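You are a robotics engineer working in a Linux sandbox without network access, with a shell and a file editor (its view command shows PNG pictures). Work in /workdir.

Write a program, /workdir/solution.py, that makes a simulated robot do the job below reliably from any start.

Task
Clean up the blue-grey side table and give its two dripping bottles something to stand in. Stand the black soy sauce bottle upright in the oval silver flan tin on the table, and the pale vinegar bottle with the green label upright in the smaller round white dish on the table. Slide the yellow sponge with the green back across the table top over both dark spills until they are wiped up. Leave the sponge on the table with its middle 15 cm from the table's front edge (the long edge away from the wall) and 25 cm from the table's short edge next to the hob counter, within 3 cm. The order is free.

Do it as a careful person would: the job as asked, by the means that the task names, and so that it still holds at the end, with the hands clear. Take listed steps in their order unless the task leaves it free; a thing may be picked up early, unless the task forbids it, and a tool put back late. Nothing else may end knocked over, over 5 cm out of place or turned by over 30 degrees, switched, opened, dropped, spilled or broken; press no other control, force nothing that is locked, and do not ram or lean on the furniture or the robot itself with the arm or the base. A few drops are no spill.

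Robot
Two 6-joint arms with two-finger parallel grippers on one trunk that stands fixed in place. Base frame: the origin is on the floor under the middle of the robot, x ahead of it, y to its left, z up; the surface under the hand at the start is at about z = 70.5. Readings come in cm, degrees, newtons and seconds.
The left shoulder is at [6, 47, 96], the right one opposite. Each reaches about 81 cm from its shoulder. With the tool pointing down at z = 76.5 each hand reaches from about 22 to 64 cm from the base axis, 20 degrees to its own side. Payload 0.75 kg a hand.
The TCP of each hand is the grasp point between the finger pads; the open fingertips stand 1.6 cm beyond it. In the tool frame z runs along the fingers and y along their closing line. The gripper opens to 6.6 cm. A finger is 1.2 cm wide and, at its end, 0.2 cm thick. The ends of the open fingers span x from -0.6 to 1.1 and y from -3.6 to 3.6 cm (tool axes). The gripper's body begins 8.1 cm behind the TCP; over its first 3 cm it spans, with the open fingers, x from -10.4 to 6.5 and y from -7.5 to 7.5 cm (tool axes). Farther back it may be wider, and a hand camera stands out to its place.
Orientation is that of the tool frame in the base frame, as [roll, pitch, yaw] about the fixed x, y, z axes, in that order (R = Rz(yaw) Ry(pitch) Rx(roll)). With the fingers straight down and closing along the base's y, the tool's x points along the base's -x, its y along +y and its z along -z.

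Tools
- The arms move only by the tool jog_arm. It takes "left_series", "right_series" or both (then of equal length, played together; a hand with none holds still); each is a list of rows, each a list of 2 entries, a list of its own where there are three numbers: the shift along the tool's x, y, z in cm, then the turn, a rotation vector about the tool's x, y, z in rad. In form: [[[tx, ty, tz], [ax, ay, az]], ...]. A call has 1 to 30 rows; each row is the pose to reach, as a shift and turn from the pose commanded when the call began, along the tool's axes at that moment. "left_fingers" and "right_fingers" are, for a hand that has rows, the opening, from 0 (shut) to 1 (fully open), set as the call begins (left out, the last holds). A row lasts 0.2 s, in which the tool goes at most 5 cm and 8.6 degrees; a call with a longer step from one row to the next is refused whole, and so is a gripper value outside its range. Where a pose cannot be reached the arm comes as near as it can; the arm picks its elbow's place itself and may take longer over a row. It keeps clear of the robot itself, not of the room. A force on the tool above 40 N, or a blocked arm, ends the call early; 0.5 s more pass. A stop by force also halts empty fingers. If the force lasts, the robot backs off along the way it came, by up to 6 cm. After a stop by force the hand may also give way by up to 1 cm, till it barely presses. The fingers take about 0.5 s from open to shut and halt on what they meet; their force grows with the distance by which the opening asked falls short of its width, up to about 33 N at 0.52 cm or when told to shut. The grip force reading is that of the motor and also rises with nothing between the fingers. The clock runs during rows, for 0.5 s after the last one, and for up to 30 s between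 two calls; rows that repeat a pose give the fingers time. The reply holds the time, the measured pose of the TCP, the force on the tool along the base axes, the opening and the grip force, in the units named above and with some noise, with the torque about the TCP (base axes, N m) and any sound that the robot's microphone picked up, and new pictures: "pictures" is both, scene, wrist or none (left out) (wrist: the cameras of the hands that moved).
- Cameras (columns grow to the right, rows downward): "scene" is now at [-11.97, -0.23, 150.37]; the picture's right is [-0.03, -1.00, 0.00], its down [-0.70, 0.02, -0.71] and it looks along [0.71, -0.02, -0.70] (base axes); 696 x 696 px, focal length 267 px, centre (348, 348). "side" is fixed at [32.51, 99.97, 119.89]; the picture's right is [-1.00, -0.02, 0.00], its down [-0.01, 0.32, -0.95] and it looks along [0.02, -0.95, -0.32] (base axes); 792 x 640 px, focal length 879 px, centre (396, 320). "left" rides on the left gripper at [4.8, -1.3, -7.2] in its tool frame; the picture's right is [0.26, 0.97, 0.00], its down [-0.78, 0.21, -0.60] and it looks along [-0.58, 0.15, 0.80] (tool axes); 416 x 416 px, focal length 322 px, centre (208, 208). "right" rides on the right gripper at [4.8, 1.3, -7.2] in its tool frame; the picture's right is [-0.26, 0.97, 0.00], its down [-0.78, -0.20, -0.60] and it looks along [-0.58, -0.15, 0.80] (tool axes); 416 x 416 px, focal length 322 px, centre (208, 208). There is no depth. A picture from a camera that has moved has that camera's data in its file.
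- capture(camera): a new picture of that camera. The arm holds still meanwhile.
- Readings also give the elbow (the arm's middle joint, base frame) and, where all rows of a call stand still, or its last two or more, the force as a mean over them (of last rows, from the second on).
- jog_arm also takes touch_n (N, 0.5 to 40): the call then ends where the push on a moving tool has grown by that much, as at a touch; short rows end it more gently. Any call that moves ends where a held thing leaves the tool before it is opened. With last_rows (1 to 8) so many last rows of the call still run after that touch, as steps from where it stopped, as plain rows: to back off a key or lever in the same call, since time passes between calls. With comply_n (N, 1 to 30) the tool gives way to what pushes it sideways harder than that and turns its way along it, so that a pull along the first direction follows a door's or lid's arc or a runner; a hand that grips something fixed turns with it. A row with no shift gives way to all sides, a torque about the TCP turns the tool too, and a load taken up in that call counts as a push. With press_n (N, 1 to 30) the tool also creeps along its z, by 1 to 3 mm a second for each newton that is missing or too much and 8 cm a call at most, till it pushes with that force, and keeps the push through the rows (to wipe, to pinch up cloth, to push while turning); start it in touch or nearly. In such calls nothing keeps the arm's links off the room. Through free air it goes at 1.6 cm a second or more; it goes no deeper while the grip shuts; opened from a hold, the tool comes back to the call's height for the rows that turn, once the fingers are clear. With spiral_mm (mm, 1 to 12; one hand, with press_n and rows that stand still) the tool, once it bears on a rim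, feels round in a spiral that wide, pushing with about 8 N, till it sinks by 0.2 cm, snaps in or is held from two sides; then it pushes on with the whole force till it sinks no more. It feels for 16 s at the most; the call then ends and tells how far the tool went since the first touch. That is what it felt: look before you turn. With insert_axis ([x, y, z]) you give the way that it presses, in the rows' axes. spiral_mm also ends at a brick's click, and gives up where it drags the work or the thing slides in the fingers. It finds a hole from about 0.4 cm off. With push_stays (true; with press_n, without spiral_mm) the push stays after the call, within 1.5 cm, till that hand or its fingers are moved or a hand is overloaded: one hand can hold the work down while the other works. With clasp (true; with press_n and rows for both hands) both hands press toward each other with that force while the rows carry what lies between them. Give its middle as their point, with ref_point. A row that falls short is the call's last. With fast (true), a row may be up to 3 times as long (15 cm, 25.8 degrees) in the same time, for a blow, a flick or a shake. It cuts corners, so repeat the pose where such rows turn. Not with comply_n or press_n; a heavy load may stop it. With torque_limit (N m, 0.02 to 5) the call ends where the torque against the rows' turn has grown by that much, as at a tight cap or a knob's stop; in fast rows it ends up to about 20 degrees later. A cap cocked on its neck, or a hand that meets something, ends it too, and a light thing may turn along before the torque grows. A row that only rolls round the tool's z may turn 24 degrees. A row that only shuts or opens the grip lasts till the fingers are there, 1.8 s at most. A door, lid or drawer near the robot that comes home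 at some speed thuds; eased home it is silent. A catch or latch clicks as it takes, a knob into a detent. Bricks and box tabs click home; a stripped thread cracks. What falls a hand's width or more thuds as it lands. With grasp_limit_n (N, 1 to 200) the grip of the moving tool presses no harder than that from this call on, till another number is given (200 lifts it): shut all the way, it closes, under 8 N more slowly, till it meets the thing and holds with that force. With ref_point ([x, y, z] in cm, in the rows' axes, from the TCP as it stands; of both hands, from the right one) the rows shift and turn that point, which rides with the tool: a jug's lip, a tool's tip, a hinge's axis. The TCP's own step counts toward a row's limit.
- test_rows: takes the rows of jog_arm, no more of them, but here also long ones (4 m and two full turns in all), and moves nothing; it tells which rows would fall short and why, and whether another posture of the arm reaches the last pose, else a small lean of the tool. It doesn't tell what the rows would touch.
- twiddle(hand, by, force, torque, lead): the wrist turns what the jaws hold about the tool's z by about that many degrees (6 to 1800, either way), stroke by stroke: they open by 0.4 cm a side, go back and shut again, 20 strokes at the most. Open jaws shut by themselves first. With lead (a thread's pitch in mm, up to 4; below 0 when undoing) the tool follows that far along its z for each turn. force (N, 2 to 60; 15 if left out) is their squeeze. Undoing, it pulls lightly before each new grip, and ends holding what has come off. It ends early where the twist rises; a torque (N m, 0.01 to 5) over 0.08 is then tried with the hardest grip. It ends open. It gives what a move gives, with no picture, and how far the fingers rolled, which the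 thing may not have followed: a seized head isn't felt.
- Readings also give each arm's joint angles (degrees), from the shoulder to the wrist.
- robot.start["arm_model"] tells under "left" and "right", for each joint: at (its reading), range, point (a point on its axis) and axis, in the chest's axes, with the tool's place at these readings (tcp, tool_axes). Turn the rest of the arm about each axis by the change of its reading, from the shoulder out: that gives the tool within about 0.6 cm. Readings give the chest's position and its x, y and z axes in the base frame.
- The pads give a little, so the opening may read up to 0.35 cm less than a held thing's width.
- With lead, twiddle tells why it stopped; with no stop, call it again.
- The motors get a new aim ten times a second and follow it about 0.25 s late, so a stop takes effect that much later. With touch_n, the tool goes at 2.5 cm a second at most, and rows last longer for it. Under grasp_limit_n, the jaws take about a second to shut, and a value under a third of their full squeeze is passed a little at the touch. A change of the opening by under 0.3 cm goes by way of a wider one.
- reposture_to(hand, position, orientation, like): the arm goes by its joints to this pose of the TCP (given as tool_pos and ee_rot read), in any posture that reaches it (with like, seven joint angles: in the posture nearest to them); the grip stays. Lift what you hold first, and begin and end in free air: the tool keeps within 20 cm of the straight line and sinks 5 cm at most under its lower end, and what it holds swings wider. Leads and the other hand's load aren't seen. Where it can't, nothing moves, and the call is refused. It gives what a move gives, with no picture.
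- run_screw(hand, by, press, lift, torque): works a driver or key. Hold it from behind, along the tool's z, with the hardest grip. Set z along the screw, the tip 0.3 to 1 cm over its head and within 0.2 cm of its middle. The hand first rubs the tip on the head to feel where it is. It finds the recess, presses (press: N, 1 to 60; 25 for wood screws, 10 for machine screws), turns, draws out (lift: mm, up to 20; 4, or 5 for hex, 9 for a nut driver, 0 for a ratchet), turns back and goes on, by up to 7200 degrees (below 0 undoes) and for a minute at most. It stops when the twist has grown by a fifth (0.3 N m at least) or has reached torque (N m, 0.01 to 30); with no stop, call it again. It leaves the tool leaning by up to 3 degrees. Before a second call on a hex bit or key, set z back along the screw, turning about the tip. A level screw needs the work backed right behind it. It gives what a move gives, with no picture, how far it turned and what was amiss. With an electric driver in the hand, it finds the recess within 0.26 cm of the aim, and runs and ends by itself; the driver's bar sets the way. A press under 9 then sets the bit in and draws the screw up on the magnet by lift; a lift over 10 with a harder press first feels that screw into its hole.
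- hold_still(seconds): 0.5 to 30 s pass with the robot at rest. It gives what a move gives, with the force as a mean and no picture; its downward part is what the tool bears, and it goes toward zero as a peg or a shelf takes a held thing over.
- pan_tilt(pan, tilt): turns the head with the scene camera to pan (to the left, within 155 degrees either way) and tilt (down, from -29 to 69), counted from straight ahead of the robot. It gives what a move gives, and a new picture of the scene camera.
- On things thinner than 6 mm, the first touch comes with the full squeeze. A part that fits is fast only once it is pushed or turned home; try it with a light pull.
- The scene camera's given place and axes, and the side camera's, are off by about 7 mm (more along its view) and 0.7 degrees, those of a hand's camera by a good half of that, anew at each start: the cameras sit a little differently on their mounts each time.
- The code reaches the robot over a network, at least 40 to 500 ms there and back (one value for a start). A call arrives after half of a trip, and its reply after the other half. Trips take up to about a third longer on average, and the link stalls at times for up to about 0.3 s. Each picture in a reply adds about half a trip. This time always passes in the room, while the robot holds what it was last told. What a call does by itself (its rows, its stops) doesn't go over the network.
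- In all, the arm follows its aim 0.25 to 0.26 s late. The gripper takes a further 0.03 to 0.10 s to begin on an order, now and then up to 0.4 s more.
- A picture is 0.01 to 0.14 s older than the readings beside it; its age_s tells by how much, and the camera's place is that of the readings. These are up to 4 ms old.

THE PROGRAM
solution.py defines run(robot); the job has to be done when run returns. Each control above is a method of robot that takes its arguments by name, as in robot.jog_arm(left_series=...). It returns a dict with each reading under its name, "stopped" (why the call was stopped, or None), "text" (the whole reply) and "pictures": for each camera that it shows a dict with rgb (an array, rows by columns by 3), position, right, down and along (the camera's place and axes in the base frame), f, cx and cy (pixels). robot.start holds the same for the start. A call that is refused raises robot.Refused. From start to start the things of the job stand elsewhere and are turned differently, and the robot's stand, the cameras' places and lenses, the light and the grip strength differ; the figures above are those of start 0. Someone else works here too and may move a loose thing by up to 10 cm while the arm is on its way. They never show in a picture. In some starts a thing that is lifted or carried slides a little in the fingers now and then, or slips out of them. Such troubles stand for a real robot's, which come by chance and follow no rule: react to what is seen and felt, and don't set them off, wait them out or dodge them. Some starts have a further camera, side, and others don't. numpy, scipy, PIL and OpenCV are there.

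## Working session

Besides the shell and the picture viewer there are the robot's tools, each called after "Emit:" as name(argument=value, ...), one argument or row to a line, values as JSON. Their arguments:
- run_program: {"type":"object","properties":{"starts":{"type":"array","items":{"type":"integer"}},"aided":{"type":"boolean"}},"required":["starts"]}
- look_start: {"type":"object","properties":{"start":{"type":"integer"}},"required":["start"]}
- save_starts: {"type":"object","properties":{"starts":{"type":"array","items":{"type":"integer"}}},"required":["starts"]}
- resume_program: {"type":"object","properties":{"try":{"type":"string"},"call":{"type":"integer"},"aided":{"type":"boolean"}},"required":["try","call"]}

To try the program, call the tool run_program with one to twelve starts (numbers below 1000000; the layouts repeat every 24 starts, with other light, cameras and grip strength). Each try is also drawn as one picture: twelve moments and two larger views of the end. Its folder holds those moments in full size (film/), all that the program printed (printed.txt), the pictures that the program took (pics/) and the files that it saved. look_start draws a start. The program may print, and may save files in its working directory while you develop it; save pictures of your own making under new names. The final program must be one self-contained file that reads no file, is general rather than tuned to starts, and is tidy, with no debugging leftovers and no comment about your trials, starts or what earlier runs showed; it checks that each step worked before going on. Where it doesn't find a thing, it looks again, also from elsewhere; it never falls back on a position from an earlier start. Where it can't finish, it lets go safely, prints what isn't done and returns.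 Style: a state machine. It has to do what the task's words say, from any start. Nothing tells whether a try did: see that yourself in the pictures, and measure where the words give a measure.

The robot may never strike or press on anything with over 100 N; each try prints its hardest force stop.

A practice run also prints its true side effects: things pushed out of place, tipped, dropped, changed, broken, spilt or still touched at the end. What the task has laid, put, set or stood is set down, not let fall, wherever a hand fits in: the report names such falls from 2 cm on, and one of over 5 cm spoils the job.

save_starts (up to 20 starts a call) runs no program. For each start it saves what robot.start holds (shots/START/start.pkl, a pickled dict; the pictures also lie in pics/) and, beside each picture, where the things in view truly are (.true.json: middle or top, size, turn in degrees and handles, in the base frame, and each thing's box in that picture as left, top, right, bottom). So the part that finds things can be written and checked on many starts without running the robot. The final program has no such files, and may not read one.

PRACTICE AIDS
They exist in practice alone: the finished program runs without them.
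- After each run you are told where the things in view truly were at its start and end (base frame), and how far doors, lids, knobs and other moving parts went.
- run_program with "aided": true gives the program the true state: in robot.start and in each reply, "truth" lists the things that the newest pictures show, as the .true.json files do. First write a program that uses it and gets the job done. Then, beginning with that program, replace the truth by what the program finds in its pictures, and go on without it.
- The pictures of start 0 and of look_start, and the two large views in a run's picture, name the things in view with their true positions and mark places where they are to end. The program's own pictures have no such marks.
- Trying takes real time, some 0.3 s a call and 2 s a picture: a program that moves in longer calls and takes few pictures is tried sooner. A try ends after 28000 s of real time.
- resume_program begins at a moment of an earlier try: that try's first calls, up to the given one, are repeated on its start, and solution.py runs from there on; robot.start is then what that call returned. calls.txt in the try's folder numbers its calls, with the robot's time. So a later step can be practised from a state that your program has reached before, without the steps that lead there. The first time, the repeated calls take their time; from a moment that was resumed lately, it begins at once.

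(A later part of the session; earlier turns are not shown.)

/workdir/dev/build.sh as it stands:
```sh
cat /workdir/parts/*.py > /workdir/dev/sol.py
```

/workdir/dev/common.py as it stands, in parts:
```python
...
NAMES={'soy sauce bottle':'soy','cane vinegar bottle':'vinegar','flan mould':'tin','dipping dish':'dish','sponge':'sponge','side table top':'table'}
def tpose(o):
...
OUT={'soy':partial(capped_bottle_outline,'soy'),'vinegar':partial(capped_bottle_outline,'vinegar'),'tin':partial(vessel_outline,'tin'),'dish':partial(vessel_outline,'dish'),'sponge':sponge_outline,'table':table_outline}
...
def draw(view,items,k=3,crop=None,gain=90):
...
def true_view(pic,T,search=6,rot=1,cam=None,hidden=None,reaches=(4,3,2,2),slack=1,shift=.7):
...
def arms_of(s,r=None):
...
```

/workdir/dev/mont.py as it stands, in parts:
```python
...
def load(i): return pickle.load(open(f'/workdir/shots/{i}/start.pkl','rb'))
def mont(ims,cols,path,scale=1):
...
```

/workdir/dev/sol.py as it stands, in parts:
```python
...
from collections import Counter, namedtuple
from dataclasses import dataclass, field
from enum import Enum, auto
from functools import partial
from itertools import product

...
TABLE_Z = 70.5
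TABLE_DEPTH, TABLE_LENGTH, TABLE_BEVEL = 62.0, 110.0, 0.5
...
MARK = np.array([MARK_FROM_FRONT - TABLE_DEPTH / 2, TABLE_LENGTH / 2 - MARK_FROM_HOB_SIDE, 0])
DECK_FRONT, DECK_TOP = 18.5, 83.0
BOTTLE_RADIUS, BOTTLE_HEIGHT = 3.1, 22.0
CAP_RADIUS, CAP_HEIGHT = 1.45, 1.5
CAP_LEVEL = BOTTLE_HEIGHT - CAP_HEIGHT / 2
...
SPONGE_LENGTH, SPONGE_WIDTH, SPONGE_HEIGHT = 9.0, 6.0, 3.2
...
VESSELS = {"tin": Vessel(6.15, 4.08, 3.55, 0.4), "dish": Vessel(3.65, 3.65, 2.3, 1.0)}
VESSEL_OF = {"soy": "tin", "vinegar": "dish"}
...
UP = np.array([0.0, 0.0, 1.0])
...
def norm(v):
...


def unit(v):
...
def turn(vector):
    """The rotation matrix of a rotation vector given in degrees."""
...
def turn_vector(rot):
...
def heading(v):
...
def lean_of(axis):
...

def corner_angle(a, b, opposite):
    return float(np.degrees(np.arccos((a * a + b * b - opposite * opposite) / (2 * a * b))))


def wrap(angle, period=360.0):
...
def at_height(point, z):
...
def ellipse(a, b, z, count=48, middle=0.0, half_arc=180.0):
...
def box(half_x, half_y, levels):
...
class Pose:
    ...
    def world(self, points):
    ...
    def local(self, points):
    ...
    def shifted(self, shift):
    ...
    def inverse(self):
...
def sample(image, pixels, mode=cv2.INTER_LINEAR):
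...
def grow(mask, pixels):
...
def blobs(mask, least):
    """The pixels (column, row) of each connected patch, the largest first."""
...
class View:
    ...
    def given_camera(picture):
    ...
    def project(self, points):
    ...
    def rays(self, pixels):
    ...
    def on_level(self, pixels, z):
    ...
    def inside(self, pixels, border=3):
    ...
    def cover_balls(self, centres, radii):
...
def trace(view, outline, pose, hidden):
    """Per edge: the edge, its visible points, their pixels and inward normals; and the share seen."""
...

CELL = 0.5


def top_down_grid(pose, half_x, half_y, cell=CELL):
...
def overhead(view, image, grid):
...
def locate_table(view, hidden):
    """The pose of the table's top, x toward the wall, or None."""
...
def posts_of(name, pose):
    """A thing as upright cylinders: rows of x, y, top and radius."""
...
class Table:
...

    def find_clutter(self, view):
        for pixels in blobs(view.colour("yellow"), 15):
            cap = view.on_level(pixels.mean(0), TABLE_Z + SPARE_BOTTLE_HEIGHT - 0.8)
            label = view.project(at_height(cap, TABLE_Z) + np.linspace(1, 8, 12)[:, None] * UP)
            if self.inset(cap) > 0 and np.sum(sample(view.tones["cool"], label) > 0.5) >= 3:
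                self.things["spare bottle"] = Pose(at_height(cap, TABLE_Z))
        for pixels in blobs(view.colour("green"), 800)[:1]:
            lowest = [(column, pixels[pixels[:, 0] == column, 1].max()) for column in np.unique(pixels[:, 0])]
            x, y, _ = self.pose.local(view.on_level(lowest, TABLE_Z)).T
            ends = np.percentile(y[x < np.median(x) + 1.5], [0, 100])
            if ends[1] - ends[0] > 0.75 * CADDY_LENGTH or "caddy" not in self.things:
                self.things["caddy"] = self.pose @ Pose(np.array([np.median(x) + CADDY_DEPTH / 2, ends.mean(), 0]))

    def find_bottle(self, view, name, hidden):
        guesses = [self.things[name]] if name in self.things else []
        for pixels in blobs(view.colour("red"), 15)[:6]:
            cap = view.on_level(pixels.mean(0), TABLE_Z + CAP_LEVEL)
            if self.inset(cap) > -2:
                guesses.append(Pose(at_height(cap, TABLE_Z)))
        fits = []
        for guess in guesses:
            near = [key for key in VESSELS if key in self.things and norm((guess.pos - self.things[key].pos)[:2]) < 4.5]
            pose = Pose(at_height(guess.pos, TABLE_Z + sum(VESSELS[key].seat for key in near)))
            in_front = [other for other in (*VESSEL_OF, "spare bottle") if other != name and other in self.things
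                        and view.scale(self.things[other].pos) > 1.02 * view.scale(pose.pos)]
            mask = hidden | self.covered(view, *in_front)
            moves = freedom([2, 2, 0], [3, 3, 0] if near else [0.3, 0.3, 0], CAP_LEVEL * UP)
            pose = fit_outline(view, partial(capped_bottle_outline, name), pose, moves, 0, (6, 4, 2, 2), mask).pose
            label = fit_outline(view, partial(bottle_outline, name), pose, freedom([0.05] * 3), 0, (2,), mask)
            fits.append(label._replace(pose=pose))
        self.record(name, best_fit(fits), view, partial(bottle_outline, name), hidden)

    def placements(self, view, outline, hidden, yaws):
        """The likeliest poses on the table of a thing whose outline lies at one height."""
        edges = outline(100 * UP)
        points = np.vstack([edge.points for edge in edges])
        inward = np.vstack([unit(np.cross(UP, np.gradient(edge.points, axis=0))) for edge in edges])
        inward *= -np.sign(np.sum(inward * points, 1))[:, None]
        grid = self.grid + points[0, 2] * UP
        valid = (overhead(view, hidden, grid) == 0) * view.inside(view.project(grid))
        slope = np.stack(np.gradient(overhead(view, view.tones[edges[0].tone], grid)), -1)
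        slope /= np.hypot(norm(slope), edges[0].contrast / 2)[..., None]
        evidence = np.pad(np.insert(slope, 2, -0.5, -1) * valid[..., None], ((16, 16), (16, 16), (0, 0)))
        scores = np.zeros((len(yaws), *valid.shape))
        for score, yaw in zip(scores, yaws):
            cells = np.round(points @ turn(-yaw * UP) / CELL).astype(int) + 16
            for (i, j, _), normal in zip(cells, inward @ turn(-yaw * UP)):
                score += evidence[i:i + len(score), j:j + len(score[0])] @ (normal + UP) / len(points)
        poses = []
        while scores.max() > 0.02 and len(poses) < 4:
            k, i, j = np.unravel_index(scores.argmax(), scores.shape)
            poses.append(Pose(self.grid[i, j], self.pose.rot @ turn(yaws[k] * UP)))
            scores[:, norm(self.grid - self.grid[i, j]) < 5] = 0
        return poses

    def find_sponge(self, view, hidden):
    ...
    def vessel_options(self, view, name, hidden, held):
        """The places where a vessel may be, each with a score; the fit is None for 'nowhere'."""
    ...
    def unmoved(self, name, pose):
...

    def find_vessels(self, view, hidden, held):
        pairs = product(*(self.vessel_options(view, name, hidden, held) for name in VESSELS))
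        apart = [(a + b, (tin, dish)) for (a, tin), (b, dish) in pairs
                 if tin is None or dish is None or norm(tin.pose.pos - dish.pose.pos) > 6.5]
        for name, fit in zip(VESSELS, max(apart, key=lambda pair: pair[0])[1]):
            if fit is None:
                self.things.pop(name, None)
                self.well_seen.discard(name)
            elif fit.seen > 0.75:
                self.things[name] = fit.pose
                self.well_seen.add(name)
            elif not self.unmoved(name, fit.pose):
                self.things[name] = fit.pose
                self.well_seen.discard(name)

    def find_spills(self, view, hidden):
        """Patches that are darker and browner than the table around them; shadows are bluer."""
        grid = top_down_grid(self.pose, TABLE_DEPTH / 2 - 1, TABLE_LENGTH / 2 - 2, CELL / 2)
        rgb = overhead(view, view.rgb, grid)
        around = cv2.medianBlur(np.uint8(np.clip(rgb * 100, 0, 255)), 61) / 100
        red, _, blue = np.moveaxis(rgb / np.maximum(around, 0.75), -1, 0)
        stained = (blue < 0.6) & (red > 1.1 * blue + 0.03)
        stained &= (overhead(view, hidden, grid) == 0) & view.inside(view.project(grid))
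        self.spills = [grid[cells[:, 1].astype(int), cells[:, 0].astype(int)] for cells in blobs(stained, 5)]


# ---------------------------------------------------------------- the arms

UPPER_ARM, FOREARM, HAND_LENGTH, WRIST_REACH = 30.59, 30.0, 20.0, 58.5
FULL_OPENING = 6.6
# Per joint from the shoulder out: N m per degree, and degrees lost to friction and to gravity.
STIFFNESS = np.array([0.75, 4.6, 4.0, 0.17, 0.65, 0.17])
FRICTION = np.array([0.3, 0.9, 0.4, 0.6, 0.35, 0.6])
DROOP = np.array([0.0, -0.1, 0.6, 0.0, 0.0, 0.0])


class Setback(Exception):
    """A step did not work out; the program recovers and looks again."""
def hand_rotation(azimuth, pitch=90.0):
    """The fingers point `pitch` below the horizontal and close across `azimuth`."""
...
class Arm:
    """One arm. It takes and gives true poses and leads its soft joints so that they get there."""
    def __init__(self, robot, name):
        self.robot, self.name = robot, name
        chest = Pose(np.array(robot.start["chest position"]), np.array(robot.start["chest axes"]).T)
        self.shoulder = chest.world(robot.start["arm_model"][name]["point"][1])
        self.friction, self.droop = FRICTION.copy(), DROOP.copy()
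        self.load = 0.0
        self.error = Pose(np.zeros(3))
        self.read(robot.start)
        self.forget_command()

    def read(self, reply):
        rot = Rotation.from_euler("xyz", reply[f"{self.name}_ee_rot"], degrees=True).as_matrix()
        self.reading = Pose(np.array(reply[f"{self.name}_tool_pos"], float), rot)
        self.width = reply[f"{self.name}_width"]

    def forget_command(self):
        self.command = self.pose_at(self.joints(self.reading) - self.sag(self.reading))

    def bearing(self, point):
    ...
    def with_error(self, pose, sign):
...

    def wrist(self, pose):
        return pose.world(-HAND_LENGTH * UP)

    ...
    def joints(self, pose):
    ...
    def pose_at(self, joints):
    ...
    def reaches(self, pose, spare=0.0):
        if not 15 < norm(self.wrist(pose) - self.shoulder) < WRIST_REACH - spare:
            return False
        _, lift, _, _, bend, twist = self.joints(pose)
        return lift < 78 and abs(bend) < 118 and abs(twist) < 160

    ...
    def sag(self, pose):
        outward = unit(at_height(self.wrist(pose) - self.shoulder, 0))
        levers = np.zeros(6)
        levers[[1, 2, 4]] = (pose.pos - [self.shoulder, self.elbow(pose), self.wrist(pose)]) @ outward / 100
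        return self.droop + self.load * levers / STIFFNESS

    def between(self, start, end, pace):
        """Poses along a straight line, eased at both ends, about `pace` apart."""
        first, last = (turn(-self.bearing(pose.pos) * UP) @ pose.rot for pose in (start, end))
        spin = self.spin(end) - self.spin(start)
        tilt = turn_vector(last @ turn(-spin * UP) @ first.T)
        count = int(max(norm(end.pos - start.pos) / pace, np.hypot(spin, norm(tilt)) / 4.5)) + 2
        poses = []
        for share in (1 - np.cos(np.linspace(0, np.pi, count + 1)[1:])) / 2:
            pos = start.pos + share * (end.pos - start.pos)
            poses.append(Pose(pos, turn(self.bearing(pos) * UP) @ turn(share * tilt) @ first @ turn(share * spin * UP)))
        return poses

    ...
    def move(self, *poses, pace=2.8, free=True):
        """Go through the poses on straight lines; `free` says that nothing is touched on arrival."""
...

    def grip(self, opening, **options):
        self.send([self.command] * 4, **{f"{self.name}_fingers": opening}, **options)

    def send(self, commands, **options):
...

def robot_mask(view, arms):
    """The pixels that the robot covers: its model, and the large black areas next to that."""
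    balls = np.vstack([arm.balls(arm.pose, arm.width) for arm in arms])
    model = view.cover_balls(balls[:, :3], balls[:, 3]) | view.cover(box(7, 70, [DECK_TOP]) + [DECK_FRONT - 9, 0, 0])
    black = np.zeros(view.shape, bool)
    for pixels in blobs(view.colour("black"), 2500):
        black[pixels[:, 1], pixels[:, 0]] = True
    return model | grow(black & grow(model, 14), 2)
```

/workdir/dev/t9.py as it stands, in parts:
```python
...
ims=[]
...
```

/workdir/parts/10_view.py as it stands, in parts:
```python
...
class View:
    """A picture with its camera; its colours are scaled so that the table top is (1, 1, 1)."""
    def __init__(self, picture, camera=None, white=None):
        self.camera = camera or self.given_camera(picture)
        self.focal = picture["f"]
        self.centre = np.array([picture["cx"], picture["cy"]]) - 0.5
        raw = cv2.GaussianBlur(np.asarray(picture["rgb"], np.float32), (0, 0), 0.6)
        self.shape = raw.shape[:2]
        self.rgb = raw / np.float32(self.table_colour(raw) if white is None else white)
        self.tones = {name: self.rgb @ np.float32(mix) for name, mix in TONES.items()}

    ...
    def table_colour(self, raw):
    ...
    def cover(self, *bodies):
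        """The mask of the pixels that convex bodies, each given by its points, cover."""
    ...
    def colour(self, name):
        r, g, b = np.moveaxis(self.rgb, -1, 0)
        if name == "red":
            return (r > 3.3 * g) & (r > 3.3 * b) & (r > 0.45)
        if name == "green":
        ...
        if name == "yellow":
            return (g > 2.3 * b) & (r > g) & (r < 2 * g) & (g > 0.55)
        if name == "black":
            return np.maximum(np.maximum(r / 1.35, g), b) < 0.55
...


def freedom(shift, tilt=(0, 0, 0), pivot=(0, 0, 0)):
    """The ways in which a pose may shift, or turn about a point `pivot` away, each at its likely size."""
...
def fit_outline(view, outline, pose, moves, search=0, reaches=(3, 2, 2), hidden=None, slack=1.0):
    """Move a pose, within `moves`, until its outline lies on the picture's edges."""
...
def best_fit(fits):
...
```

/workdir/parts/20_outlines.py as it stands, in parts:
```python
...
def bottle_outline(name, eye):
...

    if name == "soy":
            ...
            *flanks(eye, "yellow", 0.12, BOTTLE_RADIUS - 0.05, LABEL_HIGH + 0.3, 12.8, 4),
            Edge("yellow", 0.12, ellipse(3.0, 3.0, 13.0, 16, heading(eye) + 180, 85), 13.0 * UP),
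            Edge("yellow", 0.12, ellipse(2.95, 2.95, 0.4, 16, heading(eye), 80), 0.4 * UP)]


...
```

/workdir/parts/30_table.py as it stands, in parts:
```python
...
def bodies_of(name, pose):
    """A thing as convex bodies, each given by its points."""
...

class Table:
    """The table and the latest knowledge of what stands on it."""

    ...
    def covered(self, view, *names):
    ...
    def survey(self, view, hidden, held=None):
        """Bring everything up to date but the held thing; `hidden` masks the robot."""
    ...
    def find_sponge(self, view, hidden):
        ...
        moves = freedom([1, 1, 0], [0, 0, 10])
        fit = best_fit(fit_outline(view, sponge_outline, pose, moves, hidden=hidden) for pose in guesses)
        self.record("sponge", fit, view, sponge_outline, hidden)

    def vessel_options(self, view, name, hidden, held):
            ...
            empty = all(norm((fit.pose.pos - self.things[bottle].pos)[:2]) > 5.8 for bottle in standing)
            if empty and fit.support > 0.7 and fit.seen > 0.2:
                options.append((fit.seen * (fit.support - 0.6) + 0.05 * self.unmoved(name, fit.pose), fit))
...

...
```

```bash
cd /workdir; python - <<'E'
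p='parts/20_outlines.py';s=open(p).read()
s=s.replace("ellipse(3.0, 3.0, 13.0, 16","ellipse(2.9, 2.9, 13.0, 16").replace("ellipse(2.95, 2.95, 0.4, 16, heading(eye), 80), 0.4 * UP","ellipse(3.05, 3.05, 0.25, 16, heading(eye), 80), 0.25 * UP")
open(p,'w').write(s)
p='parts/10_view.py';s=open(p).read()
s=s.replace('''        self.rgb = raw / np.float32(self.table_colour(raw) if white is None else white)
''','''        self.white = self.table_colour(raw) if white is None else white
        self.rgb = raw / np.float32(self.white)
''')
s=s.replace('''        if name == "black":''','''        if name == "beige":
            return (r > 1.05 * b) & (r < 2.3 * b) & (g < 1.05 * r)
        if name == "black":''')
open(p,'w').write(s)
p='parts/30_table.py';s=open(p).read()
s=s.replace('''class Table:''','''def top_looks(colour, view, name, pose, hidden):
    """Whether what shows of a flat thing's top has mostly this colour."""
    body = bodies_of(name, pose)[0]
    top = view.cover(body[body[:, 2] > body[:, 2].mean()]) & ~hidden
    return top.any() and view.colour(colour)[top].mean() > 0.55


class Table:''')
s=s.replace('''        fit = best_fit(fit_outline(view, sponge_outline, pose, moves, hidden=hidden) for pose in guesses)
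''','''        fit = best_fit(fit_outline(view, sponge_outline, pose, moves, hidden=hidden)
                       for pose in guesses if top_looks("green", view, "sponge", pose, hidden))
''')
s=s.replace("if empty and fit.support > 0.7 and fit.seen > 0.2:",'if empty and fit.support > 0.7 and fit.seen > 0.2 and top_looks("beige", view, name, fit.pose, hidden):')
open(p,'w').write(s)
E
sh dev/build.sh; cd dev; python t9.py | cut -c1-135 | awk 'NR==3||NR==4||NR==13||NR==14||/NONE/'; cat > t17.py <<'E'
from common import *
L=pickle.load(open('../runs/002_start0/log.pkl','rb'));s=L[0][2];last=s;ims=[]
def T_(r): return {NAMES[o['name']]:o for o in r['truth'] if o['name'] in NAMES}
for i,(n,k,r) in enumerate(L):
    if 'time_s' in r: last=r
    pic=(r.get('pictures') or {}).get('scene')
    if pic is None or i==0: continue
    A=arms_of(s,last);T=T_(r)
    if i==3:
        tv=true_view(pic,{n:tpose(o) for n,o in T.items() if n!='table'},rot=.5,shift=.5)[0];tb=Table(tpose(T['table']))
    v=View(pic,tv.camera);hid=robot_mask(v,A);held=None
    if A[1].width<3:
        held='soy' if i<40 else 'vinegar';o=T[held];z=o['centre'][2]-11
        g=Pose(at_height(A[1].pose.pos,z));m=hid|tb.covered(v,*[b for b in VESSEL_OF if b!=held and tb.things[b].pos[0]<g.pos[0]])
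        f=fit_outline(v,partial(bottle_outline,held),g,freedom([1,1,0],[5,5,0],CAP_LEVEL*UP),8,(4,2,2),m)
        tb.things[held]=f.pose
        print(i,held,'z %.1f'%z,'seen %.2f sup %.2f'%f[1:],'centre err',f.pose.world(11*UP)-o['centre'],'lean %.1f'%lean_of(f.pose.rot[:,2]),o['tilt'],np.degrees(f.pose.rot[:2,2]),'cap-tcp',f.pose.world(CAP_LEVEL*UP)-A[1].pose.pos)
    tb.survey(v,hid,held)
    print('   ',i,*[f"{n[:3]}{'*' if n in tb.well_seen else ''} {(tb.things[n].world(UP*(11 if n in VESSEL_OF else 0))-T[n]['centre'])[:2].round(1)}"+(' %.0f/%s'%(lean_of(tb.things[n].rot[:,2]),T[n]['tilt']) if n in VESSEL_OF else '') if n in tb.things and n in T else n+' NONE' for n in('soy','vinegar','tin','dish','sponge')])
    if i in(14,18,21,39,54,58,61,len(L)-1) or i>75:
        im=draw(v,[(OUT[n],p) for n,p in tb.things.items() if n in OUT],4,(at_height(A[1].pose.pos,80),45,45));ims.append(im)
mont(ims,4,'/workdir/v/a.png')
E
python t17.py
```

```text
2 0.1 0.3 mark [ 0.  -0.3] soy [ 0.1 -0. ] vin [ 0.1 -0. ] tin [-0.2 -0.2] 2 dis* [0. 0.] spo [ 0. -0.] -1 [33, 31, 5, 1, 0, 0] [16. 35
3 0.1 0.3 mark [ 0.8 -0.2] soy [ 0. -0.] vin [0. 0.] tin* [-0.1 -0.1] 2 dis [-0.1  0.1] spo [0.1 0. ] -0 [36, 27, 10, 3, 3] [16. 35.]
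11 0.1 0.3 mark [-0.2  0.1] soy [-0.1  0. ] vin [ 0. -0.] tin* [-0.2  0. ] 1 dish NONE spo [ 0.1 -0. ] 1 [35, 25]
12 0.1 0.3 mark [-0.1 -0.1] soy [ 0. -0.] vin [ 0. -0.] tin [0. 0.] -2 dis [-0.1 -0.1] sponge NONE [34, 28, 12, 2, 1]
13 0.1 0.3 mark [-0.3  0.1] soy [-0. -0.] vin [-0.  0.] tin [-0.  -0.1] -4 dis [0.  0.1] spo [0.  0.1] -0 [36, 35, 33, 11, 2, 1]
16 0.1 0.3 mark [0.1 0.1] soy [ 0. -0.] vin [ 0. -0.] tin [-0.2 -0.1] -2 dish NONE spo [ 0. -0.] -0 [34, 29, 7, 4] [27. 31.]
    3 soy [ 0. -0.] 0/0 vin [ 0. -0.] 0/0 tin* [-0.1  0. ] dis* [-0.1  0. ] spo [0.1 0.1]
    8 soy [ 0. -0.] 0/0 vin [ 0. -0.] 0/0 tin* [-0.1  0. ] dis* [-0.1 -0. ] spo [0.1 0. ]
14 soy z 71.7 seen 0.52 sup 1.00 centre err [ 0.25 -0.18 -0.01] lean 2.2 4 [0.8  2.04] cap-tcp [-0.01  0.17  1.22]
    14 soy [ 0.2 -0.2] 2/4 vin [-6.4 10. ] 0/0 tin* [-0.1  0. ] dis* [-0.1 -0. ] spo [0.1 0. ]
18 soy z 77.8 seen 0.55 sup 0.96 centre err [ 0.4  -0.05 -0.01] lean 1.9 5 [-1.43  1.23] cap-tcp [0.11 0.39 1.14]
    18 soy [ 0.4 -0. ] 2/5 vin [ 0. -0.] 0/0 tin* [-0.2  0. ] dis* [-0.1 -0. ] spo [0.1 0. ]
19 soy z 76.6 seen 0.56 sup 0.96 centre err [ 0.42 -0.12 -0.01] lean 1.9 5 [-1.14  1.56] cap-tcp [0.06 0.39 1.19]
    19 soy [ 0.4 -0.1] 2/5 vin [ 0. -0.] 0/0 tin* [-0.2  0. ] dis* [-0.1  0. ] spo [0.1 0.1]
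20 soy z 75.5 seen 0.56 sup 0.93 centre err [ 0.37 -0.08 -0.01] lean 1.9 4 [-0.77  1.79] cap-tcp [0.03 0.36 1.15]
    20 soy [ 0.4 -0.1] 2/4 vin [ 0. -0.] 0/0 tin* [-0.2  0. ] dis* [-0.1  0. ] spo [0.1 0.1]
21 soy z 75.6 seen 0.56 sup 0.93 centre err [ 0.27 -0.04 -0.01] lean 1.9 4 [-0.57  1.82] cap-tcp [-0.01  0.34  1.22]
    21 soy [ 0.3 -0. ] 2/4 vin [ 0. -0.] 0/0 tin* [-0.2  0. ] dis* [-0.1 -0. ] spo [0.1 0. ]
    39 soy [ 0. -0.] 1/0 vin [ 0.1 -0. ] 0/0 tin* [-0.6 -0.2] dis* [-0.1 -0. ] spo [0.1 0.1]
    48 soy [0. 0.] 1/0 vin [ 0. -0.] 0/0 tin* [-0.6 -0.2] dis* [-0.1 -0. ] spo [0.1 0. ]
54 vinegar z 71.4 seen 0.86 sup 0.91 centre err [ 0.03 -0.1  -0.01] lean 2.9 3 [-1.66  2.41] cap-tcp [-0.67  0.47  1.03]
    54 soy [0.1 0. ] 1/0 vin [ 0.  -0.1] 3/3 tin* [-0.6 -0.2] dis* [-0.1  0. ] spo [0.1 0. ]
58 vinegar z 78.1 seen 0.91 sup 0.95 centre err [ 0.33 -0.01 -0.03] lean 4.5 6 [-3.99  2.13] cap-tcp [-0.26  0.66  0.9 ]
    58 soy [0.1 0. ] 1/0 vin [ 0.3 -0. ] 5/6 tin* [-0.6 -0.2] dis* [-0. -0.] spo [0.1 0.1]
59 vinegar z 76.4 seen 0.90 sup 0.96 centre err [ 0.28 -0.   -0.02] lean 3.7 5 [-3.31  1.64] cap-tcp [-0.37  0.75  0.92]
    59 soy [0.1 0. ] 1/0 vin [ 0.3 -0. ] 4/5 tin* [-0.6 -0.2] dis* [-0. -0.] spo [0.1 0. ]
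60 vinegar z 75.8 seen 0.89 sup 0.96 centre err [ 0.34 -0.06 -0.02] lean 3.3 5 [-2.69  1.83] cap-tcp [-0.26  0.71  0.91]
    60 soy [0.1 0. ] 1/0 vin [ 0.3 -0.1] 3/5 tin* [-0.6 -0.2] dis* [-0. -0.] spo [0.1 0.1]
61 vinegar z 75.7 seen 0.90 sup 0.96 centre err [ 0.35  0.01 -0.02] lean 3.2 5 [-2.5   2.06] cap-tcp [-0.19  0.74  0.91]
    61 soy [0.1 0. ] 1/0 vin [0.3 0. ] 3/5 tin* [-0.6 -0.2] dis* [-0. -0.] spo [0. 0.]
    79 soy [0. 0.] 1/0 vin [ 0.1 -0.1] 4/4 tin* [-0.6 -0.2] dis* [-0.6  0.2] spo [0.  0.1]
```

View /workdir/v/a.png

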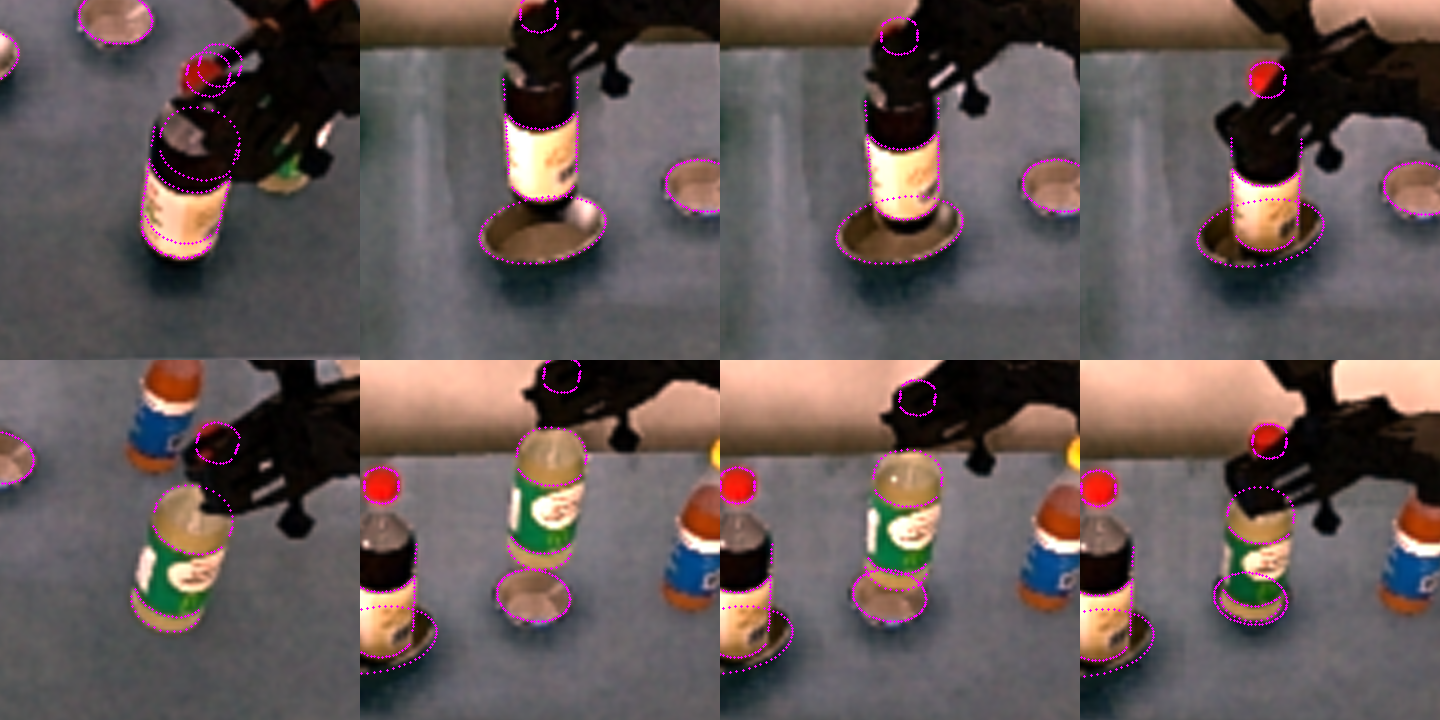

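```bash
cd /workdir; python - <<'E'
p='parts/00_head.py';s=open(p).read()
s=s.replace("from dataclasses import dataclass, field\n","from copy import copy\nfrom dataclasses import dataclass, field\n").replace("from itertools import product","from itertools import permutations, product")
open(p,'w').write(s)

p='parts/30_table.py';s=open(p).read()
s=s[:s.index('class Table:')]+'''def stains(view, table, hidden):
    """Patches that are darker and browner than the table around them; shadows are bluer."""
    grid = top_down_grid(table, TABLE_DEPTH / 2 - 1, TABLE_LENGTH / 2 - 2, STAIN_CELL)
    rgb = overhead(view, view.rgb, grid)
    around = cv2.medianBlur(np.uint8(np.clip(rgb * 100, 0, 255)), 61) / 100
    red, _, blue = np.moveaxis(rgb / np.maximum(around, 0.75), -1, 0)
    stained = (blue < 0.65) & (red > 1.1 * blue + 0.02)
    stained &= (overhead(view, hidden, grid) == 0) & view.inside(view.project(grid))
    return [grid[cells[:, 1], cells[:, 0]] for cells in blobs(stained, 8)]


def film_contrast(view, spill):
    """How much the colour still changes across the border that a spill had."""
    middle, ways = spill.mean(0), ellipse(1, 1, 0, 36)
    border = middle + ways * np.max((spill - middle) @ ways.T, 0)[:, None]
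    inner, outer = (sum(sample(view.rgb, view.project(border + side * step * ways)) for step in (0.7, 1.0, 1.3))
                    for side in (-1, 1))
    return np.abs(np.median(inner / np.maximum(outer, 1e-3), 0) - 1).max()


class Table:
    """The table and the latest knowledge of what stands on it."""

    def __init__(self, pose):
        self.pose, self.mark = pose, pose.world(MARK)
        self.grid = top_down_grid(pose, TABLE_DEPTH / 2, TABLE_LENGTH / 2)
        self.things = {}
        self.rim_seen = dict.fromkeys(VESSELS, 0.0)
        self.spills, self.wiped = [], []

    def imagine(self, name, point):
        """The same table with one thing moved."""
        table = copy(self)
        table.things = {**self.things, name: Pose(point)}
        return table

    def inset(self, points):
        """How far points lie inside the table's edges."""
        return np.min([TABLE_DEPTH / 2, TABLE_LENGTH / 2] - np.abs(self.pose.local(points)[..., :2]), -1)

    def posts(self, *without):
        posts = [posts_of(name, pose) for name, pose in self.things.items() if name not in without]
        return np.vstack(posts + [np.empty((0, 4))])

    def clearance(self, balls, *without):
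        """The least gap between the balls and the things on the table or the robot's deck."""
        posts = self.posts(*without)
        across = np.column_stack([norm(balls[:, None, :2] - posts[:, :2]) - posts[:, 3], balls[:, 0] - DECK_FRONT])
        above = balls[:, 2:3] - np.append(posts[:, 2], DECK_TOP)
        return np.min(np.hypot(np.maximum(across, 0), np.maximum(above, 0)) - balls[:, 3:])

    def spots(self, near, spacing):
        points = top_down_grid(self.pose, TABLE_DEPTH / 2 - 7, TABLE_LENGTH / 2 - 10, spacing).reshape(-1, 3)
        return points[np.argsort(sum(norm(points - point) for point in near))]

    def free_spots(self, name, near, spacing=3):
        """Places where a thing can be put down, the nearest first."""
        return [spot for spot in self.spots([near], spacing) if self.clearance(np.append(spot, 0)[None], name) > 7]

    def covered(self, view, *names):
        bodies = [body for name in names if name in self.things for body in bodies_of(name, self.things[name])]
        return grow(view.cover(*bodies), 2)

    def screened(self, view, name, point):
        """The pixels covered by the other bottles that stand nearer to the camera than a point."""
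        def distance(place):
            return norm((place - view.camera.pos)[:2])

        bottles = {*VESSEL_OF, "spare bottle"} & self.things.keys() - {name}
        return self.covered(view, *(other for other in bottles if distance(self.things[other].pos) < distance(point) - 2))

    def holds(self, vessel, bottle):
        if vessel not in self.things or bottle not in self.things:
            return False
        foot = self.things[vessel].local(self.things[bottle].pos)
        return bool(norm(foot[:2] / (np.array(VESSELS[vessel][:2]) - BOTTLE_RADIUS + 1.2)) < 1)

    def placed(self, bottle):
        return self.holds(VESSEL_OF[bottle], bottle) and lean_of(self.things[bottle].rot[:, 2]) < 5.5

    def sponge_at_mark(self):
        return "sponge" in self.things and norm(self.things["sponge"].pos - self.mark) < 1.7

    def spills_wiped(self):
        return len(self.wiped) == SPILL_COUNT

    def jobs(self):
        """The things that still have to be handled."""
        sponge = [] if self.spills_wiped() and self.sponge_at_mark() else ["sponge"]
        return sponge + [bottle for bottle in VESSEL_OF if not self.placed(bottle)]

    def missing(self):
        names = [name for name in (*VESSEL_OF, *VESSELS, "sponge") if name not in self.things]
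        return names + ["spill"] * (SPILL_COUNT - len(self.spills) - len(self.wiped))

    def survey(self, view, hidden, held=None):
        """Bring everything up to date but the held thing; `hidden` masks the robot."""
        self.find_clutter(view)
        hidden = hidden | self.covered(view, held)
        for name in VESSEL_OF:
            if name != held:
                self.find_bottle(view, name, hidden)
        hidden = hidden | self.covered(view, *VESSEL_OF, "spare bottle")
        if held != "sponge":
            self.find_sponge(view, hidden)
        hidden = hidden | self.covered(view, "sponge")
        self.find_vessels(view, hidden, held)
        if "spill" in self.missing():
            self.find_spills(view, hidden | self.covered(view, *VESSELS, "caddy"))

    def record(self, name, fit, view, outline, hidden):
        """Take a good fit; without one, keep the last place only while it is out of sight."""
        out_of_sight = name in self.things and trace(view, outline, self.things[name], hidden)[1] < 0.6
        if fit.support > 0.65 and fit.seen > (0.6 if out_of_sight else 0.3):
            self.things[name] = fit.pose
        elif not out_of_sight:
            self.things.pop(name, None)

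'''+s[s.index('    def find_clutter'):s.index('    def find_bottle')]+'''    def bottle_guesses(self, view):
        """A bottle under each red cap: on the table, or with its foot in a vessel close by."""
        for pixels in blobs(view.colour("red"), 15)[:6]:
            cap = view.on_level(pixels.mean(0), TABLE_Z + CAP_LEVEL)
            if self.inset(cap) > -2:
                yield Pose(at_height(cap, TABLE_Z))
            for name in VESSELS.keys() & self.things.keys():
                axis = unit(cap - self.things[name].pos)
                if lean_of(axis) < 25:
                    yield Pose(self.things[name].pos, tilted_to(axis))

    def seat_at(self, point):
        return sum(VESSELS[name].seat for name in VESSELS.keys() & self.things.keys()
                   if norm((point - self.things[name].pos)[:2]) < 4.5)

    def find_bottle(self, view, name, hidden):
        fits = []
        for guess in [*self.bottle_guesses(view), *filter(None, [self.things.get(name)])]:
            seat = self.seat_at(guess.pos)
            pose = Pose(at_height(guess.pos, TABLE_Z + seat), guess.rot)
            mask = hidden | self.screened(view, name, pose.pos)
            moves = freedom([2, 2, 0], [4, 4, 0] if seat else [1, 1, 0], CAP_LEVEL * UP)
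            pose = fit_outline(view, partial(capped_bottle_outline, name), pose, moves, 0, (6, 4, 2, 2), mask).pose
            body = fit_outline(view, partial(bottle_outline, name), pose, freedom([0.05] * 3), 0, (2,), mask)
            fits.append(body._replace(pose=pose))
        if name in self.things:
            hidden = hidden | self.screened(view, name, self.things[name].pos)
        self.record(name, best_fit(fits), view, partial(bottle_outline, name), hidden)

'''+s[s.index('    def placements'):s.index('    def find_vessels')]+'''    def find_vessels(self, view, hidden, held):
        pairs = product(*(self.vessel_options(view, name, hidden, held) for name in VESSELS))
        apart = [(a + b, (tin, dish)) for (a, tin), (b, dish) in pairs
                 if tin is None or dish is None or norm(tin.pose.pos - dish.pose.pos) > 6.5]
        for name, fit in zip(VESSELS, max(apart, key=lambda pair: pair[0])[1]):
            if fit is None:
                self.things.pop(name, None)
            elif fit.seen >= self.rim_seen[name] or not self.unmoved(name, fit.pose):
                self.things[name], self.rim_seen[name] = fit.pose, fit.seen

    def find_spills(self, view, hidden):
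        for patch in stains(view, self.pose, hidden):
            known = any(norm(patch.mean(0) - spill.mean(0)) < 5 for spill in self.spills + self.wiped)
            if "spill" in self.missing() and not known and len(patch) * STAIN_CELL ** 2 > 14:
                self.spills.append(patch)

    def inspect_spills(self, view, hidden):
        """Count as wiped each spill whose place is in sight and shows neither stain nor film."""
        hidden = hidden | self.covered(view, *self.things)
        patches, spills, self.spills = stains(view, self.pose, grow(hidden, 3)), self.spills, []
        for spill in spills:
            left = [patch for patch in patches if norm(patch[:, None] - spill[::4]).min() < 1]
            out_of_sight = sample(hidden.astype(np.float32), view.project(spill)).mean() > 0.5
            if left or out_of_sight or film_contrast(view, spill) > 0.04:
                self.spills.append(np.vstack([spill, *left]))
            else:
                self.wiped.append(spill)


'''
s=s.replace("CELL = 0.5\n","CELL, STAIN_CELL = 0.5, 0.25\nSPILL_COUNT = 2\n")
open(p,'w').write(s)

p='parts/00_head.py';s=open(p).read()
s=s.replace('''def corner_angle''','''def tilted_to(axis):
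    """The least rotation that takes the vertical to an axis."""
    return turn(lean_of(axis) * unit(np.cross(UP, axis)))


def corner_angle''')
open(p,'w').write(s)

p='parts/40_arm.py';s=open(p).read()
s=s.replace("30.59, 30.0, 20.0, 58.5","30.59, 30.0, 20.0, 56.0").replace("FULL_OPENING = 6.6\n","FULL_OPENING = 6.6\nTRANSIT_Z = TABLE_Z + BOTTLE_HEIGHT + 10\n")
s=s.replace('''DROOP = np.array([0.0, -0.1, 0.6, 0.0, 0.0, 0.0])
''','''DROOP = np.array([0.0, -1.4, -0.2, 0.0, 0.1, 0.0])
DROOP_PER_METRE = np.array([0.0, 4.0, 2.0, 0.0, 2.0, 0.0])
''').replace("FRICTION = np.array([0.3, 0.9, 0.4, 0.6, 0.35, 0.6])","FRICTION = np.array([0.2, 0.9, 0.4, 0.4, 0.25, 0.4])")
s=s.replace("return self.droop + self.load * levers / STIFFNESS","return self.droop + levers * (DROOP_PER_METRE + self.load / STIFFNESS)")
s=s.replace('''        self.error = Pose(np.zeros(3))
        self.read(robot.start)
        self.forget_command()
''','''        self.error = Pose(np.zeros(3))
        self.read(robot.start)
        self.command, self.command_known = self.resting_command(), True
        self.home = self.raised(20, 26)
''')
s=s.replace('''        self.width = reply[f"{self.name}_width"]

    def forget_command(self):
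        self.command = self.pose_at(self.joints(self.reading) - self.sag(self.reading))
''','''        self.width, self.squeeze = reply[f"{self.name}_width"], reply[f"{self.name}_grip_force"]
        self.angles = list(reply[f"{self.name}_joint angles"])

    def resting_command(self):
        """The command under which the hand stays where it is and presses on nothing."""
        return self.pose_at(self.joints(self.reading) - self.sag(self.reading))

    def raised(self, inward, distance):
        """A pose high above everything, fingers down, at an angle toward the robot's middle."""
        azimuth = -np.sign(self.shoulder[1]) * inward
        return Pose(at_height(self.shoulder + distance * turn(azimuth * UP)[:, 0], TRANSIT_Z + 5), hand_rotation(azimuth))
''')
s=s.replace('''    def wrist(self, pose):''','''    def straightened(self, pose, about):
        """The pose turned about the vertical through a point until the fingers lie in the arm's plane."""
        for _ in range(3):
            aim = self.with_error(pose, -1)
            swing = turn(wrap(self.bearing(aim.pos) - heading(aim.rot[:, 2])) * UP)
            pose = Pose(about, swing) @ pose.shifted(-about)
        return pose

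    def wrist(self, pose):''')
s=s.replace("if not 15 < norm(self.wrist","if not 14 < norm(self.wrist")
s=s.replace('''        count = int(max(norm(end.pos - start.pos) / pace, np.hypot(spin, norm(tilt)) / 4.5)) + 2
''','''        length = norm(end.pos - start.pos)
        count = int(max(length / pace, 2.2 * length ** 0.5, np.hypot(spin, norm(tilt)) / 4.5)) + 1
''')
s=s.replace('''    def grip(self, opening, **options):
        self.send([self.command] * 4, **{f"{self.name}_fingers": opening}, **options)
''','''    def descend_to(self, pose):
        self.error = Pose(self.error.pos)
        self.move(Pose(at_height(pose.pos, TRANSIT_Z), pose.rot), pose)

    def park(self):
        """Rise clear of everything and leave the scene camera's view, with the fingers open."""
        if norm(self.pose.pos - self.home.pos) > 3:
            self.move(Pose(at_height(self.pose.pos, max(self.pose.pos[2], TRANSIT_Z)), self.pose.rot), self.home)
        if self.width < FULL_OPENING - 0.3:
            self.grip(1)
        if not self.command_known:
            angles = Rotation.from_matrix(self.home.rot).as_euler("xyz", degrees=True)
            self.command_known = True
            self.read(self.robot.reposture_to(hand=self.name, position=self.home.pos.tolist(),
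                                              orientation=angles.tolist(), like=self.angles))
            self.command = self.home

    def grip(self, opening):
        self.load = 0.0
        self.send([self.resting_command()] * 4, **{f"{self.name}_fingers": opening})
''')
s=s.replace('''                self.forget_command()
''','''                self.command, self.command_known = self.resting_command(), False
''')
s=s[:s.index('def robot_mask')]+'''def robot_mask(view, arms):
    """The pixels of the scene camera that the robot's arms and deck cover."""
    balls = np.vstack([arm.balls(arm.pose, arm.width) for arm in arms])
    deck = view.cover(box(7, 70, [DECK_TOP]) + [DECK_FRONT - 9, 0, 0])
    black = np.zeros(view.shape, bool)
    for pixels in blobs(view.colour("black"), 2500):
        black[pixels[:, 1], pixels[:, 0]] = True
    return view.cover_balls(balls[:, :3], balls[:, 3]) | deck | grow(black & grow(deck, 18), 2)


'''
open(p,'w').write(s)
E
cat > parts/50_hand.py <<'E'
class HandCamera:
    """A hand's camera. The open fingers in its picture show how it sits on the hand."""

    def __init__(self, robot, arm):
        self.robot, self.arm = robot, arm
        picture = robot.start["pictures"][arm.name]
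        self.white = View(picture).white
        self.given_mount = arm.reading.inverse() @ View.given_camera(picture)
        self.mount, self.support = self.given_mount, 0.65
        self.calibrate(picture)

    def calibrate(self, picture):
        view, moves = View(picture, self.given_mount, self.white), freedom([0.3] * 3, [0.3] * 3)
        guesses = [Pose(depth * self.given_mount.rot[:, 2]) for depth in (-0.7, 0, 0.7)]
        fit = best_fit(fit_outline(view, finger_outline, pose, moves, 35, (10, 6, 3, 2), slack=2) for pose in guesses)
        if fit.support > self.support:
            self.mount, self.support = fit.pose.inverse() @ self.given_mount, fit.support

    def look(self, shrink=1):
        """A new view, and the mask of the fingers in it."""
        picture = self.robot.capture(camera=self.arm.name)["pictures"][self.arm.name]
        self.arm.reading = View.given_camera(picture) @ self.given_mount.inverse()
        if self.support < 0.85 and self.arm.width > FULL_OPENING - 0.1:
            self.calibrate(picture)
        picture = {"rgb": cv2.resize(picture["rgb"], None, None, 1 / shrink, 1 / shrink, cv2.INTER_AREA),
                   **{key: picture[key] / shrink for key in ("f", "cx", "cy")}}
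        view = View(picture, self.arm.pose @ self.mount, self.white)
        finger = np.vstack([box(0.7, 0.25, [1.75]) + [0.5, 0.15, 0], box(2.2, 1.9, [-4.5]) + [0.5, 1.8, 0]])
        fingers = [self.arm.pose.world((finger + [0, self.arm.width / 2, 0]) * [1, side, 1]) for side in (-1, 1)]
        return view, grow(view.cover(*fingers), 4 // shrink)

    def sight(self, view, hidden, outline, known, guesses, yaw_play):
        """Learn where the hand truly is from a thing whose place the scene camera has given."""
        moves = freedom([1.5, 1.5, 0.25], [3, 3, yaw_play], self.arm.pose.pos - known.pos)
        fit = best_fit(fit_outline(view, outline, pose, moves, 0, (20, 12, 7, 4, 3), hidden, 3) for pose in guesses)
        if fit.support < 0.6 or fit.seen < 0.5:
            raise Setback("the hand's camera does not show the thing where it was")
        if norm(fit.pose.pos - known.pos) > 3.8 or norm(turn_vector(fit.pose.rot @ known.rot.T)) > 15:
            raise Setback("the thing is no longer where it was")
        self.arm.pose = known @ fit.pose.inverse() @ self.arm.pose

    def sight_cap(self, bottle):
        view, hidden = self.look()
        cap = bottle @ Pose(CAP_LEVEL * UP)
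        guesses = [Pose(view.camera.pos + view.rays(pixels.mean(0)) * view.focal * (CAP_AREA / len(pixels)) ** 0.5, cap.rot)
                   for pixels in blobs(view.colour("red"), 500)]
        guesses = sorted(guesses, key=lambda pose: norm(pose.pos - cap.pos))[:1]
        self.sight(view, hidden, partial(cap_outline, 0), cap, guesses, 0)

    def sight_sponge(self, sponge):
        view, hidden = self.look()
        grid = top_down_grid(sponge, 10, 8.5) + SPONGE_HEIGHT * UP
        green = (overhead(view, view.colour("green"), grid) > 0.5) & view.inside(view.project(grid))
        guesses = [Pose(at_height(grid[cells[:, 1], cells[:, 0]].mean(0), TABLE_Z), sponge.rot) for cells in blobs(green, 60)]
        self.sight(view, hidden, sponge_outline, sponge, guesses, 5)

    def held_cap(self, expected):
        """Where the held cap is in the tool frame."""
        view, hidden = self.look()
        fit = fit_outline(view, partial(cap_outline, 0), self.arm.pose @ expected, freedom([0.5] * 3, [4, 4, 0]),
                          45, (16, 10, 6, 3), hidden, 3)
        if fit.support < 0.5 or fit.seen < 0.25:
            raise Setback("the hand's camera does not show the cap between the fingers")
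        return self.arm.pose.local(fit.pose.pos)


E
sed -i 's/^CAP_RADIUS, CAP_HEIGHT = 1.45, 1.5/CAP_RADIUS, CAP_HEIGHT, CAP_AREA = 1.45, 1.5, 7.4/' parts/00_head.py
sh dev/build.sh; cd dev; cat > t18.py <<'E'
from common import *
import sol
ims=[];orig=sol.fit_outline;F=[]
def spy(view,outline,*a,**k):
    f=orig(view,outline,*a,**k);F.append((view,outline,f));return f
sol.fit_outline=spy
for path,h in(('002_start0','right'),('003_start12','left')):
  L=pickle.load(open(f'../runs/{path}/log.pkl','rb'));s=L[0][2];R=types.SimpleNamespace(start=s);a=Arm(R,h);c=HandCamera(R,a);print(c.support,c.mount.pos-c.given_mount.pos);TT={};tb=None
  for i,(n,k,r) in enumerate(L):
    if 'time_s' in r: a.read(r);last=r
    for o in r.get('truth') or []: TT[NAMES.get(o['name'])]=o
    if h=='left' and i and 'scene' in (r.get('pictures') or {}):
        v=View(r['pictures']['scene']);hid=robot_mask(v,arms_of(s,last))
        if tb is None: tb=Table(locate_table(v,hid));tb.survey(v,hid);print({n:p.pos for n,p in tb.things.items()},tb.mark,[len(x)/16 for x in tb.spills])
        print(i,'film',[round(film_contrast(v,x),3) for x in tb.spills],[len(x)/16 for x in stains(v,tb.pose,grow(hid|tb.covered(v,*tb.things),3))])
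    if h not in (r.get('pictures') or {}) or i==0: continue
    R.capture=lambda camera:r;a.error=Pose(np.zeros(3));F.clear()
    try:
        if h=='left':
            if i>25: continue
            c.sight_sponge(tpose(TT['sponge']).shifted([1,-1,0]))
        else:
            o=TT['soy' if i<43 else 'vinegar'];b=Pose(np.array(o['centre'])-11*UP)
            if a.width>3: c.sight_cap(b.shifted([1,-1,0]))
            else: print('held',c.held_cap(Pose(np.array([.1,0,-.8]),a.pose.rot.T)),a.pose.local(b.world(CAP_LEVEL*UP)),np.degrees(F[-1][2].pose.rot[:2,2]))
    except Setback as e: print(e)
    if F: v,o,f=F[-1];print(i,'seen %.2f sup %.2f'%f[1:],a.error.pos,turn_vector(a.error.rot));ims.append(draw(v,[(o,f.pose)],1))
mont(ims,5,'/workdir/v/a.png',.75)
E
python t18.py
```

```text
0.9861111111111112 [ 0.27 -0.14 -0.34]
8 seen 1.00 sup 1.00 [-0.56 -0.39  1.48] [ 0.06  6.82 -0.12]
10 seen 0.91 sup 0.97 [ 0.41 -0.24 -0.05] [-4.3   1.07 -0.01]
held [-0.79 -0.01 -0.92] [-0.92  0.58 -0.75] [ 2.13 -0.76]
12 seen 0.34 sup 1.00 [0. 0. 0.] [0. 0. 0.]
held [-0.78 -0.08 -0.98] [-0.71  0.19 -1.03] [ 1.75 -0.27]
14 seen 0.36 sup 0.94 [0. 0. 0.] [0. 0. 0.]
held [-0.77 -0.04 -0.9 ] [-0.99  0.14 -0.57] [ 2.1 -1. ]
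18 seen 0.34 sup 1.00 [0. 0. 0.] [0. 0. 0.]
39 seen 0.98 sup 0.79 [-0.66  0.07 -0.3 ] [-2.92  0.05  0.03]
48 seen 1.00 sup 1.00 [-0.19 -0.26  1.39] [-0.44  6.15  0.04]
50 seen 0.77 sup 1.00 [ 0.68 -0.12  0.01] [-4.49  0.81  0.01]
held [-0.43 -0.07 -0.9 ] [-0.51  0.51 -0.78] [ 1.   -1.74]
52 seen 0.34 sup 1.00 [0. 0. 0.] [0. 0. 0.]
held [-0.38 -0.17 -0.96] [-0.59  0.27 -0.88] [ 0.61 -1.96]
54 seen 0.34 sup 1.00 [0. 0. 0.] [0. 0. 0.]
held [-0.35 -0.02 -0.88] [-0.91  0.18 -0.37] [ 0.98 -2.34]
58 seen 0.34 sup 1.00 [0. 0. 0.] [0. 0. 0.]
79 seen 1.00 sup 0.75 [-1.04 -0.47 -0.71] [ 1.03  1.46 -0.08]
1.0 [ 0.38  0.2  -0.79]
{'spare bottle': array([ 69.87, -39.7 ,  70.5 ]), 'caddy': array([78.55, 24.89, 70.5 ]), 'soy': array([35.97, -9.13, 70.5 ]), 'vinegar': array([ 45.21, -34.06,  70.5 ]), 'sponge': array([62.45, 10.95, 70.5 ]), 'tin': array([ 67.01, -15.91,  70.5 ]), 'dish': array([ 58.2 , -34.65,  70.5 ])} [46.36 19.88 70.5 ] [35.25, 29.75]
4 film [np.float32(0.934), np.float32(0.955)] [35.25, 29.75]
8 seen 0.56 sup 1.00 [ 2.1  -1.04  0.04] [ 1.03 -0.34 -0.71]
15 seen 0.52 sup 1.00 [ 2.15 -1.31 -0.1 ] [ 0.9  -0.28 -0.2 ]
18 seen 1.00 sup 1.00 [ 2.15 -1.14 -0.75] [ 1.56  1.48 -0.22]
20 seen 0.88 sup 1.00 [ 1.95 -1.04 -0.73] [ 0.2   1.27 -0.22]
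23 seen 0.68 sup 1.00 [ 1.96 -1.24 -0.29] [-0.31  0.4  -1.09]
25 seen 0.52 sup 1.00 [ 1.72 -1.05 -0.53] [ 0.52 -0.14 -1.15]
36 film [np.float32(0.253), np.float32(0.956)] [50.25, 33.125]
44 film [np.float32(0.078), np.float32(0.388)] [41.8125, 8.3125, 3.25]
58 film [np.float32(0.049), np.float32(0.206)] [44.375, 8.5625, 1.5625, 0.8125]
```

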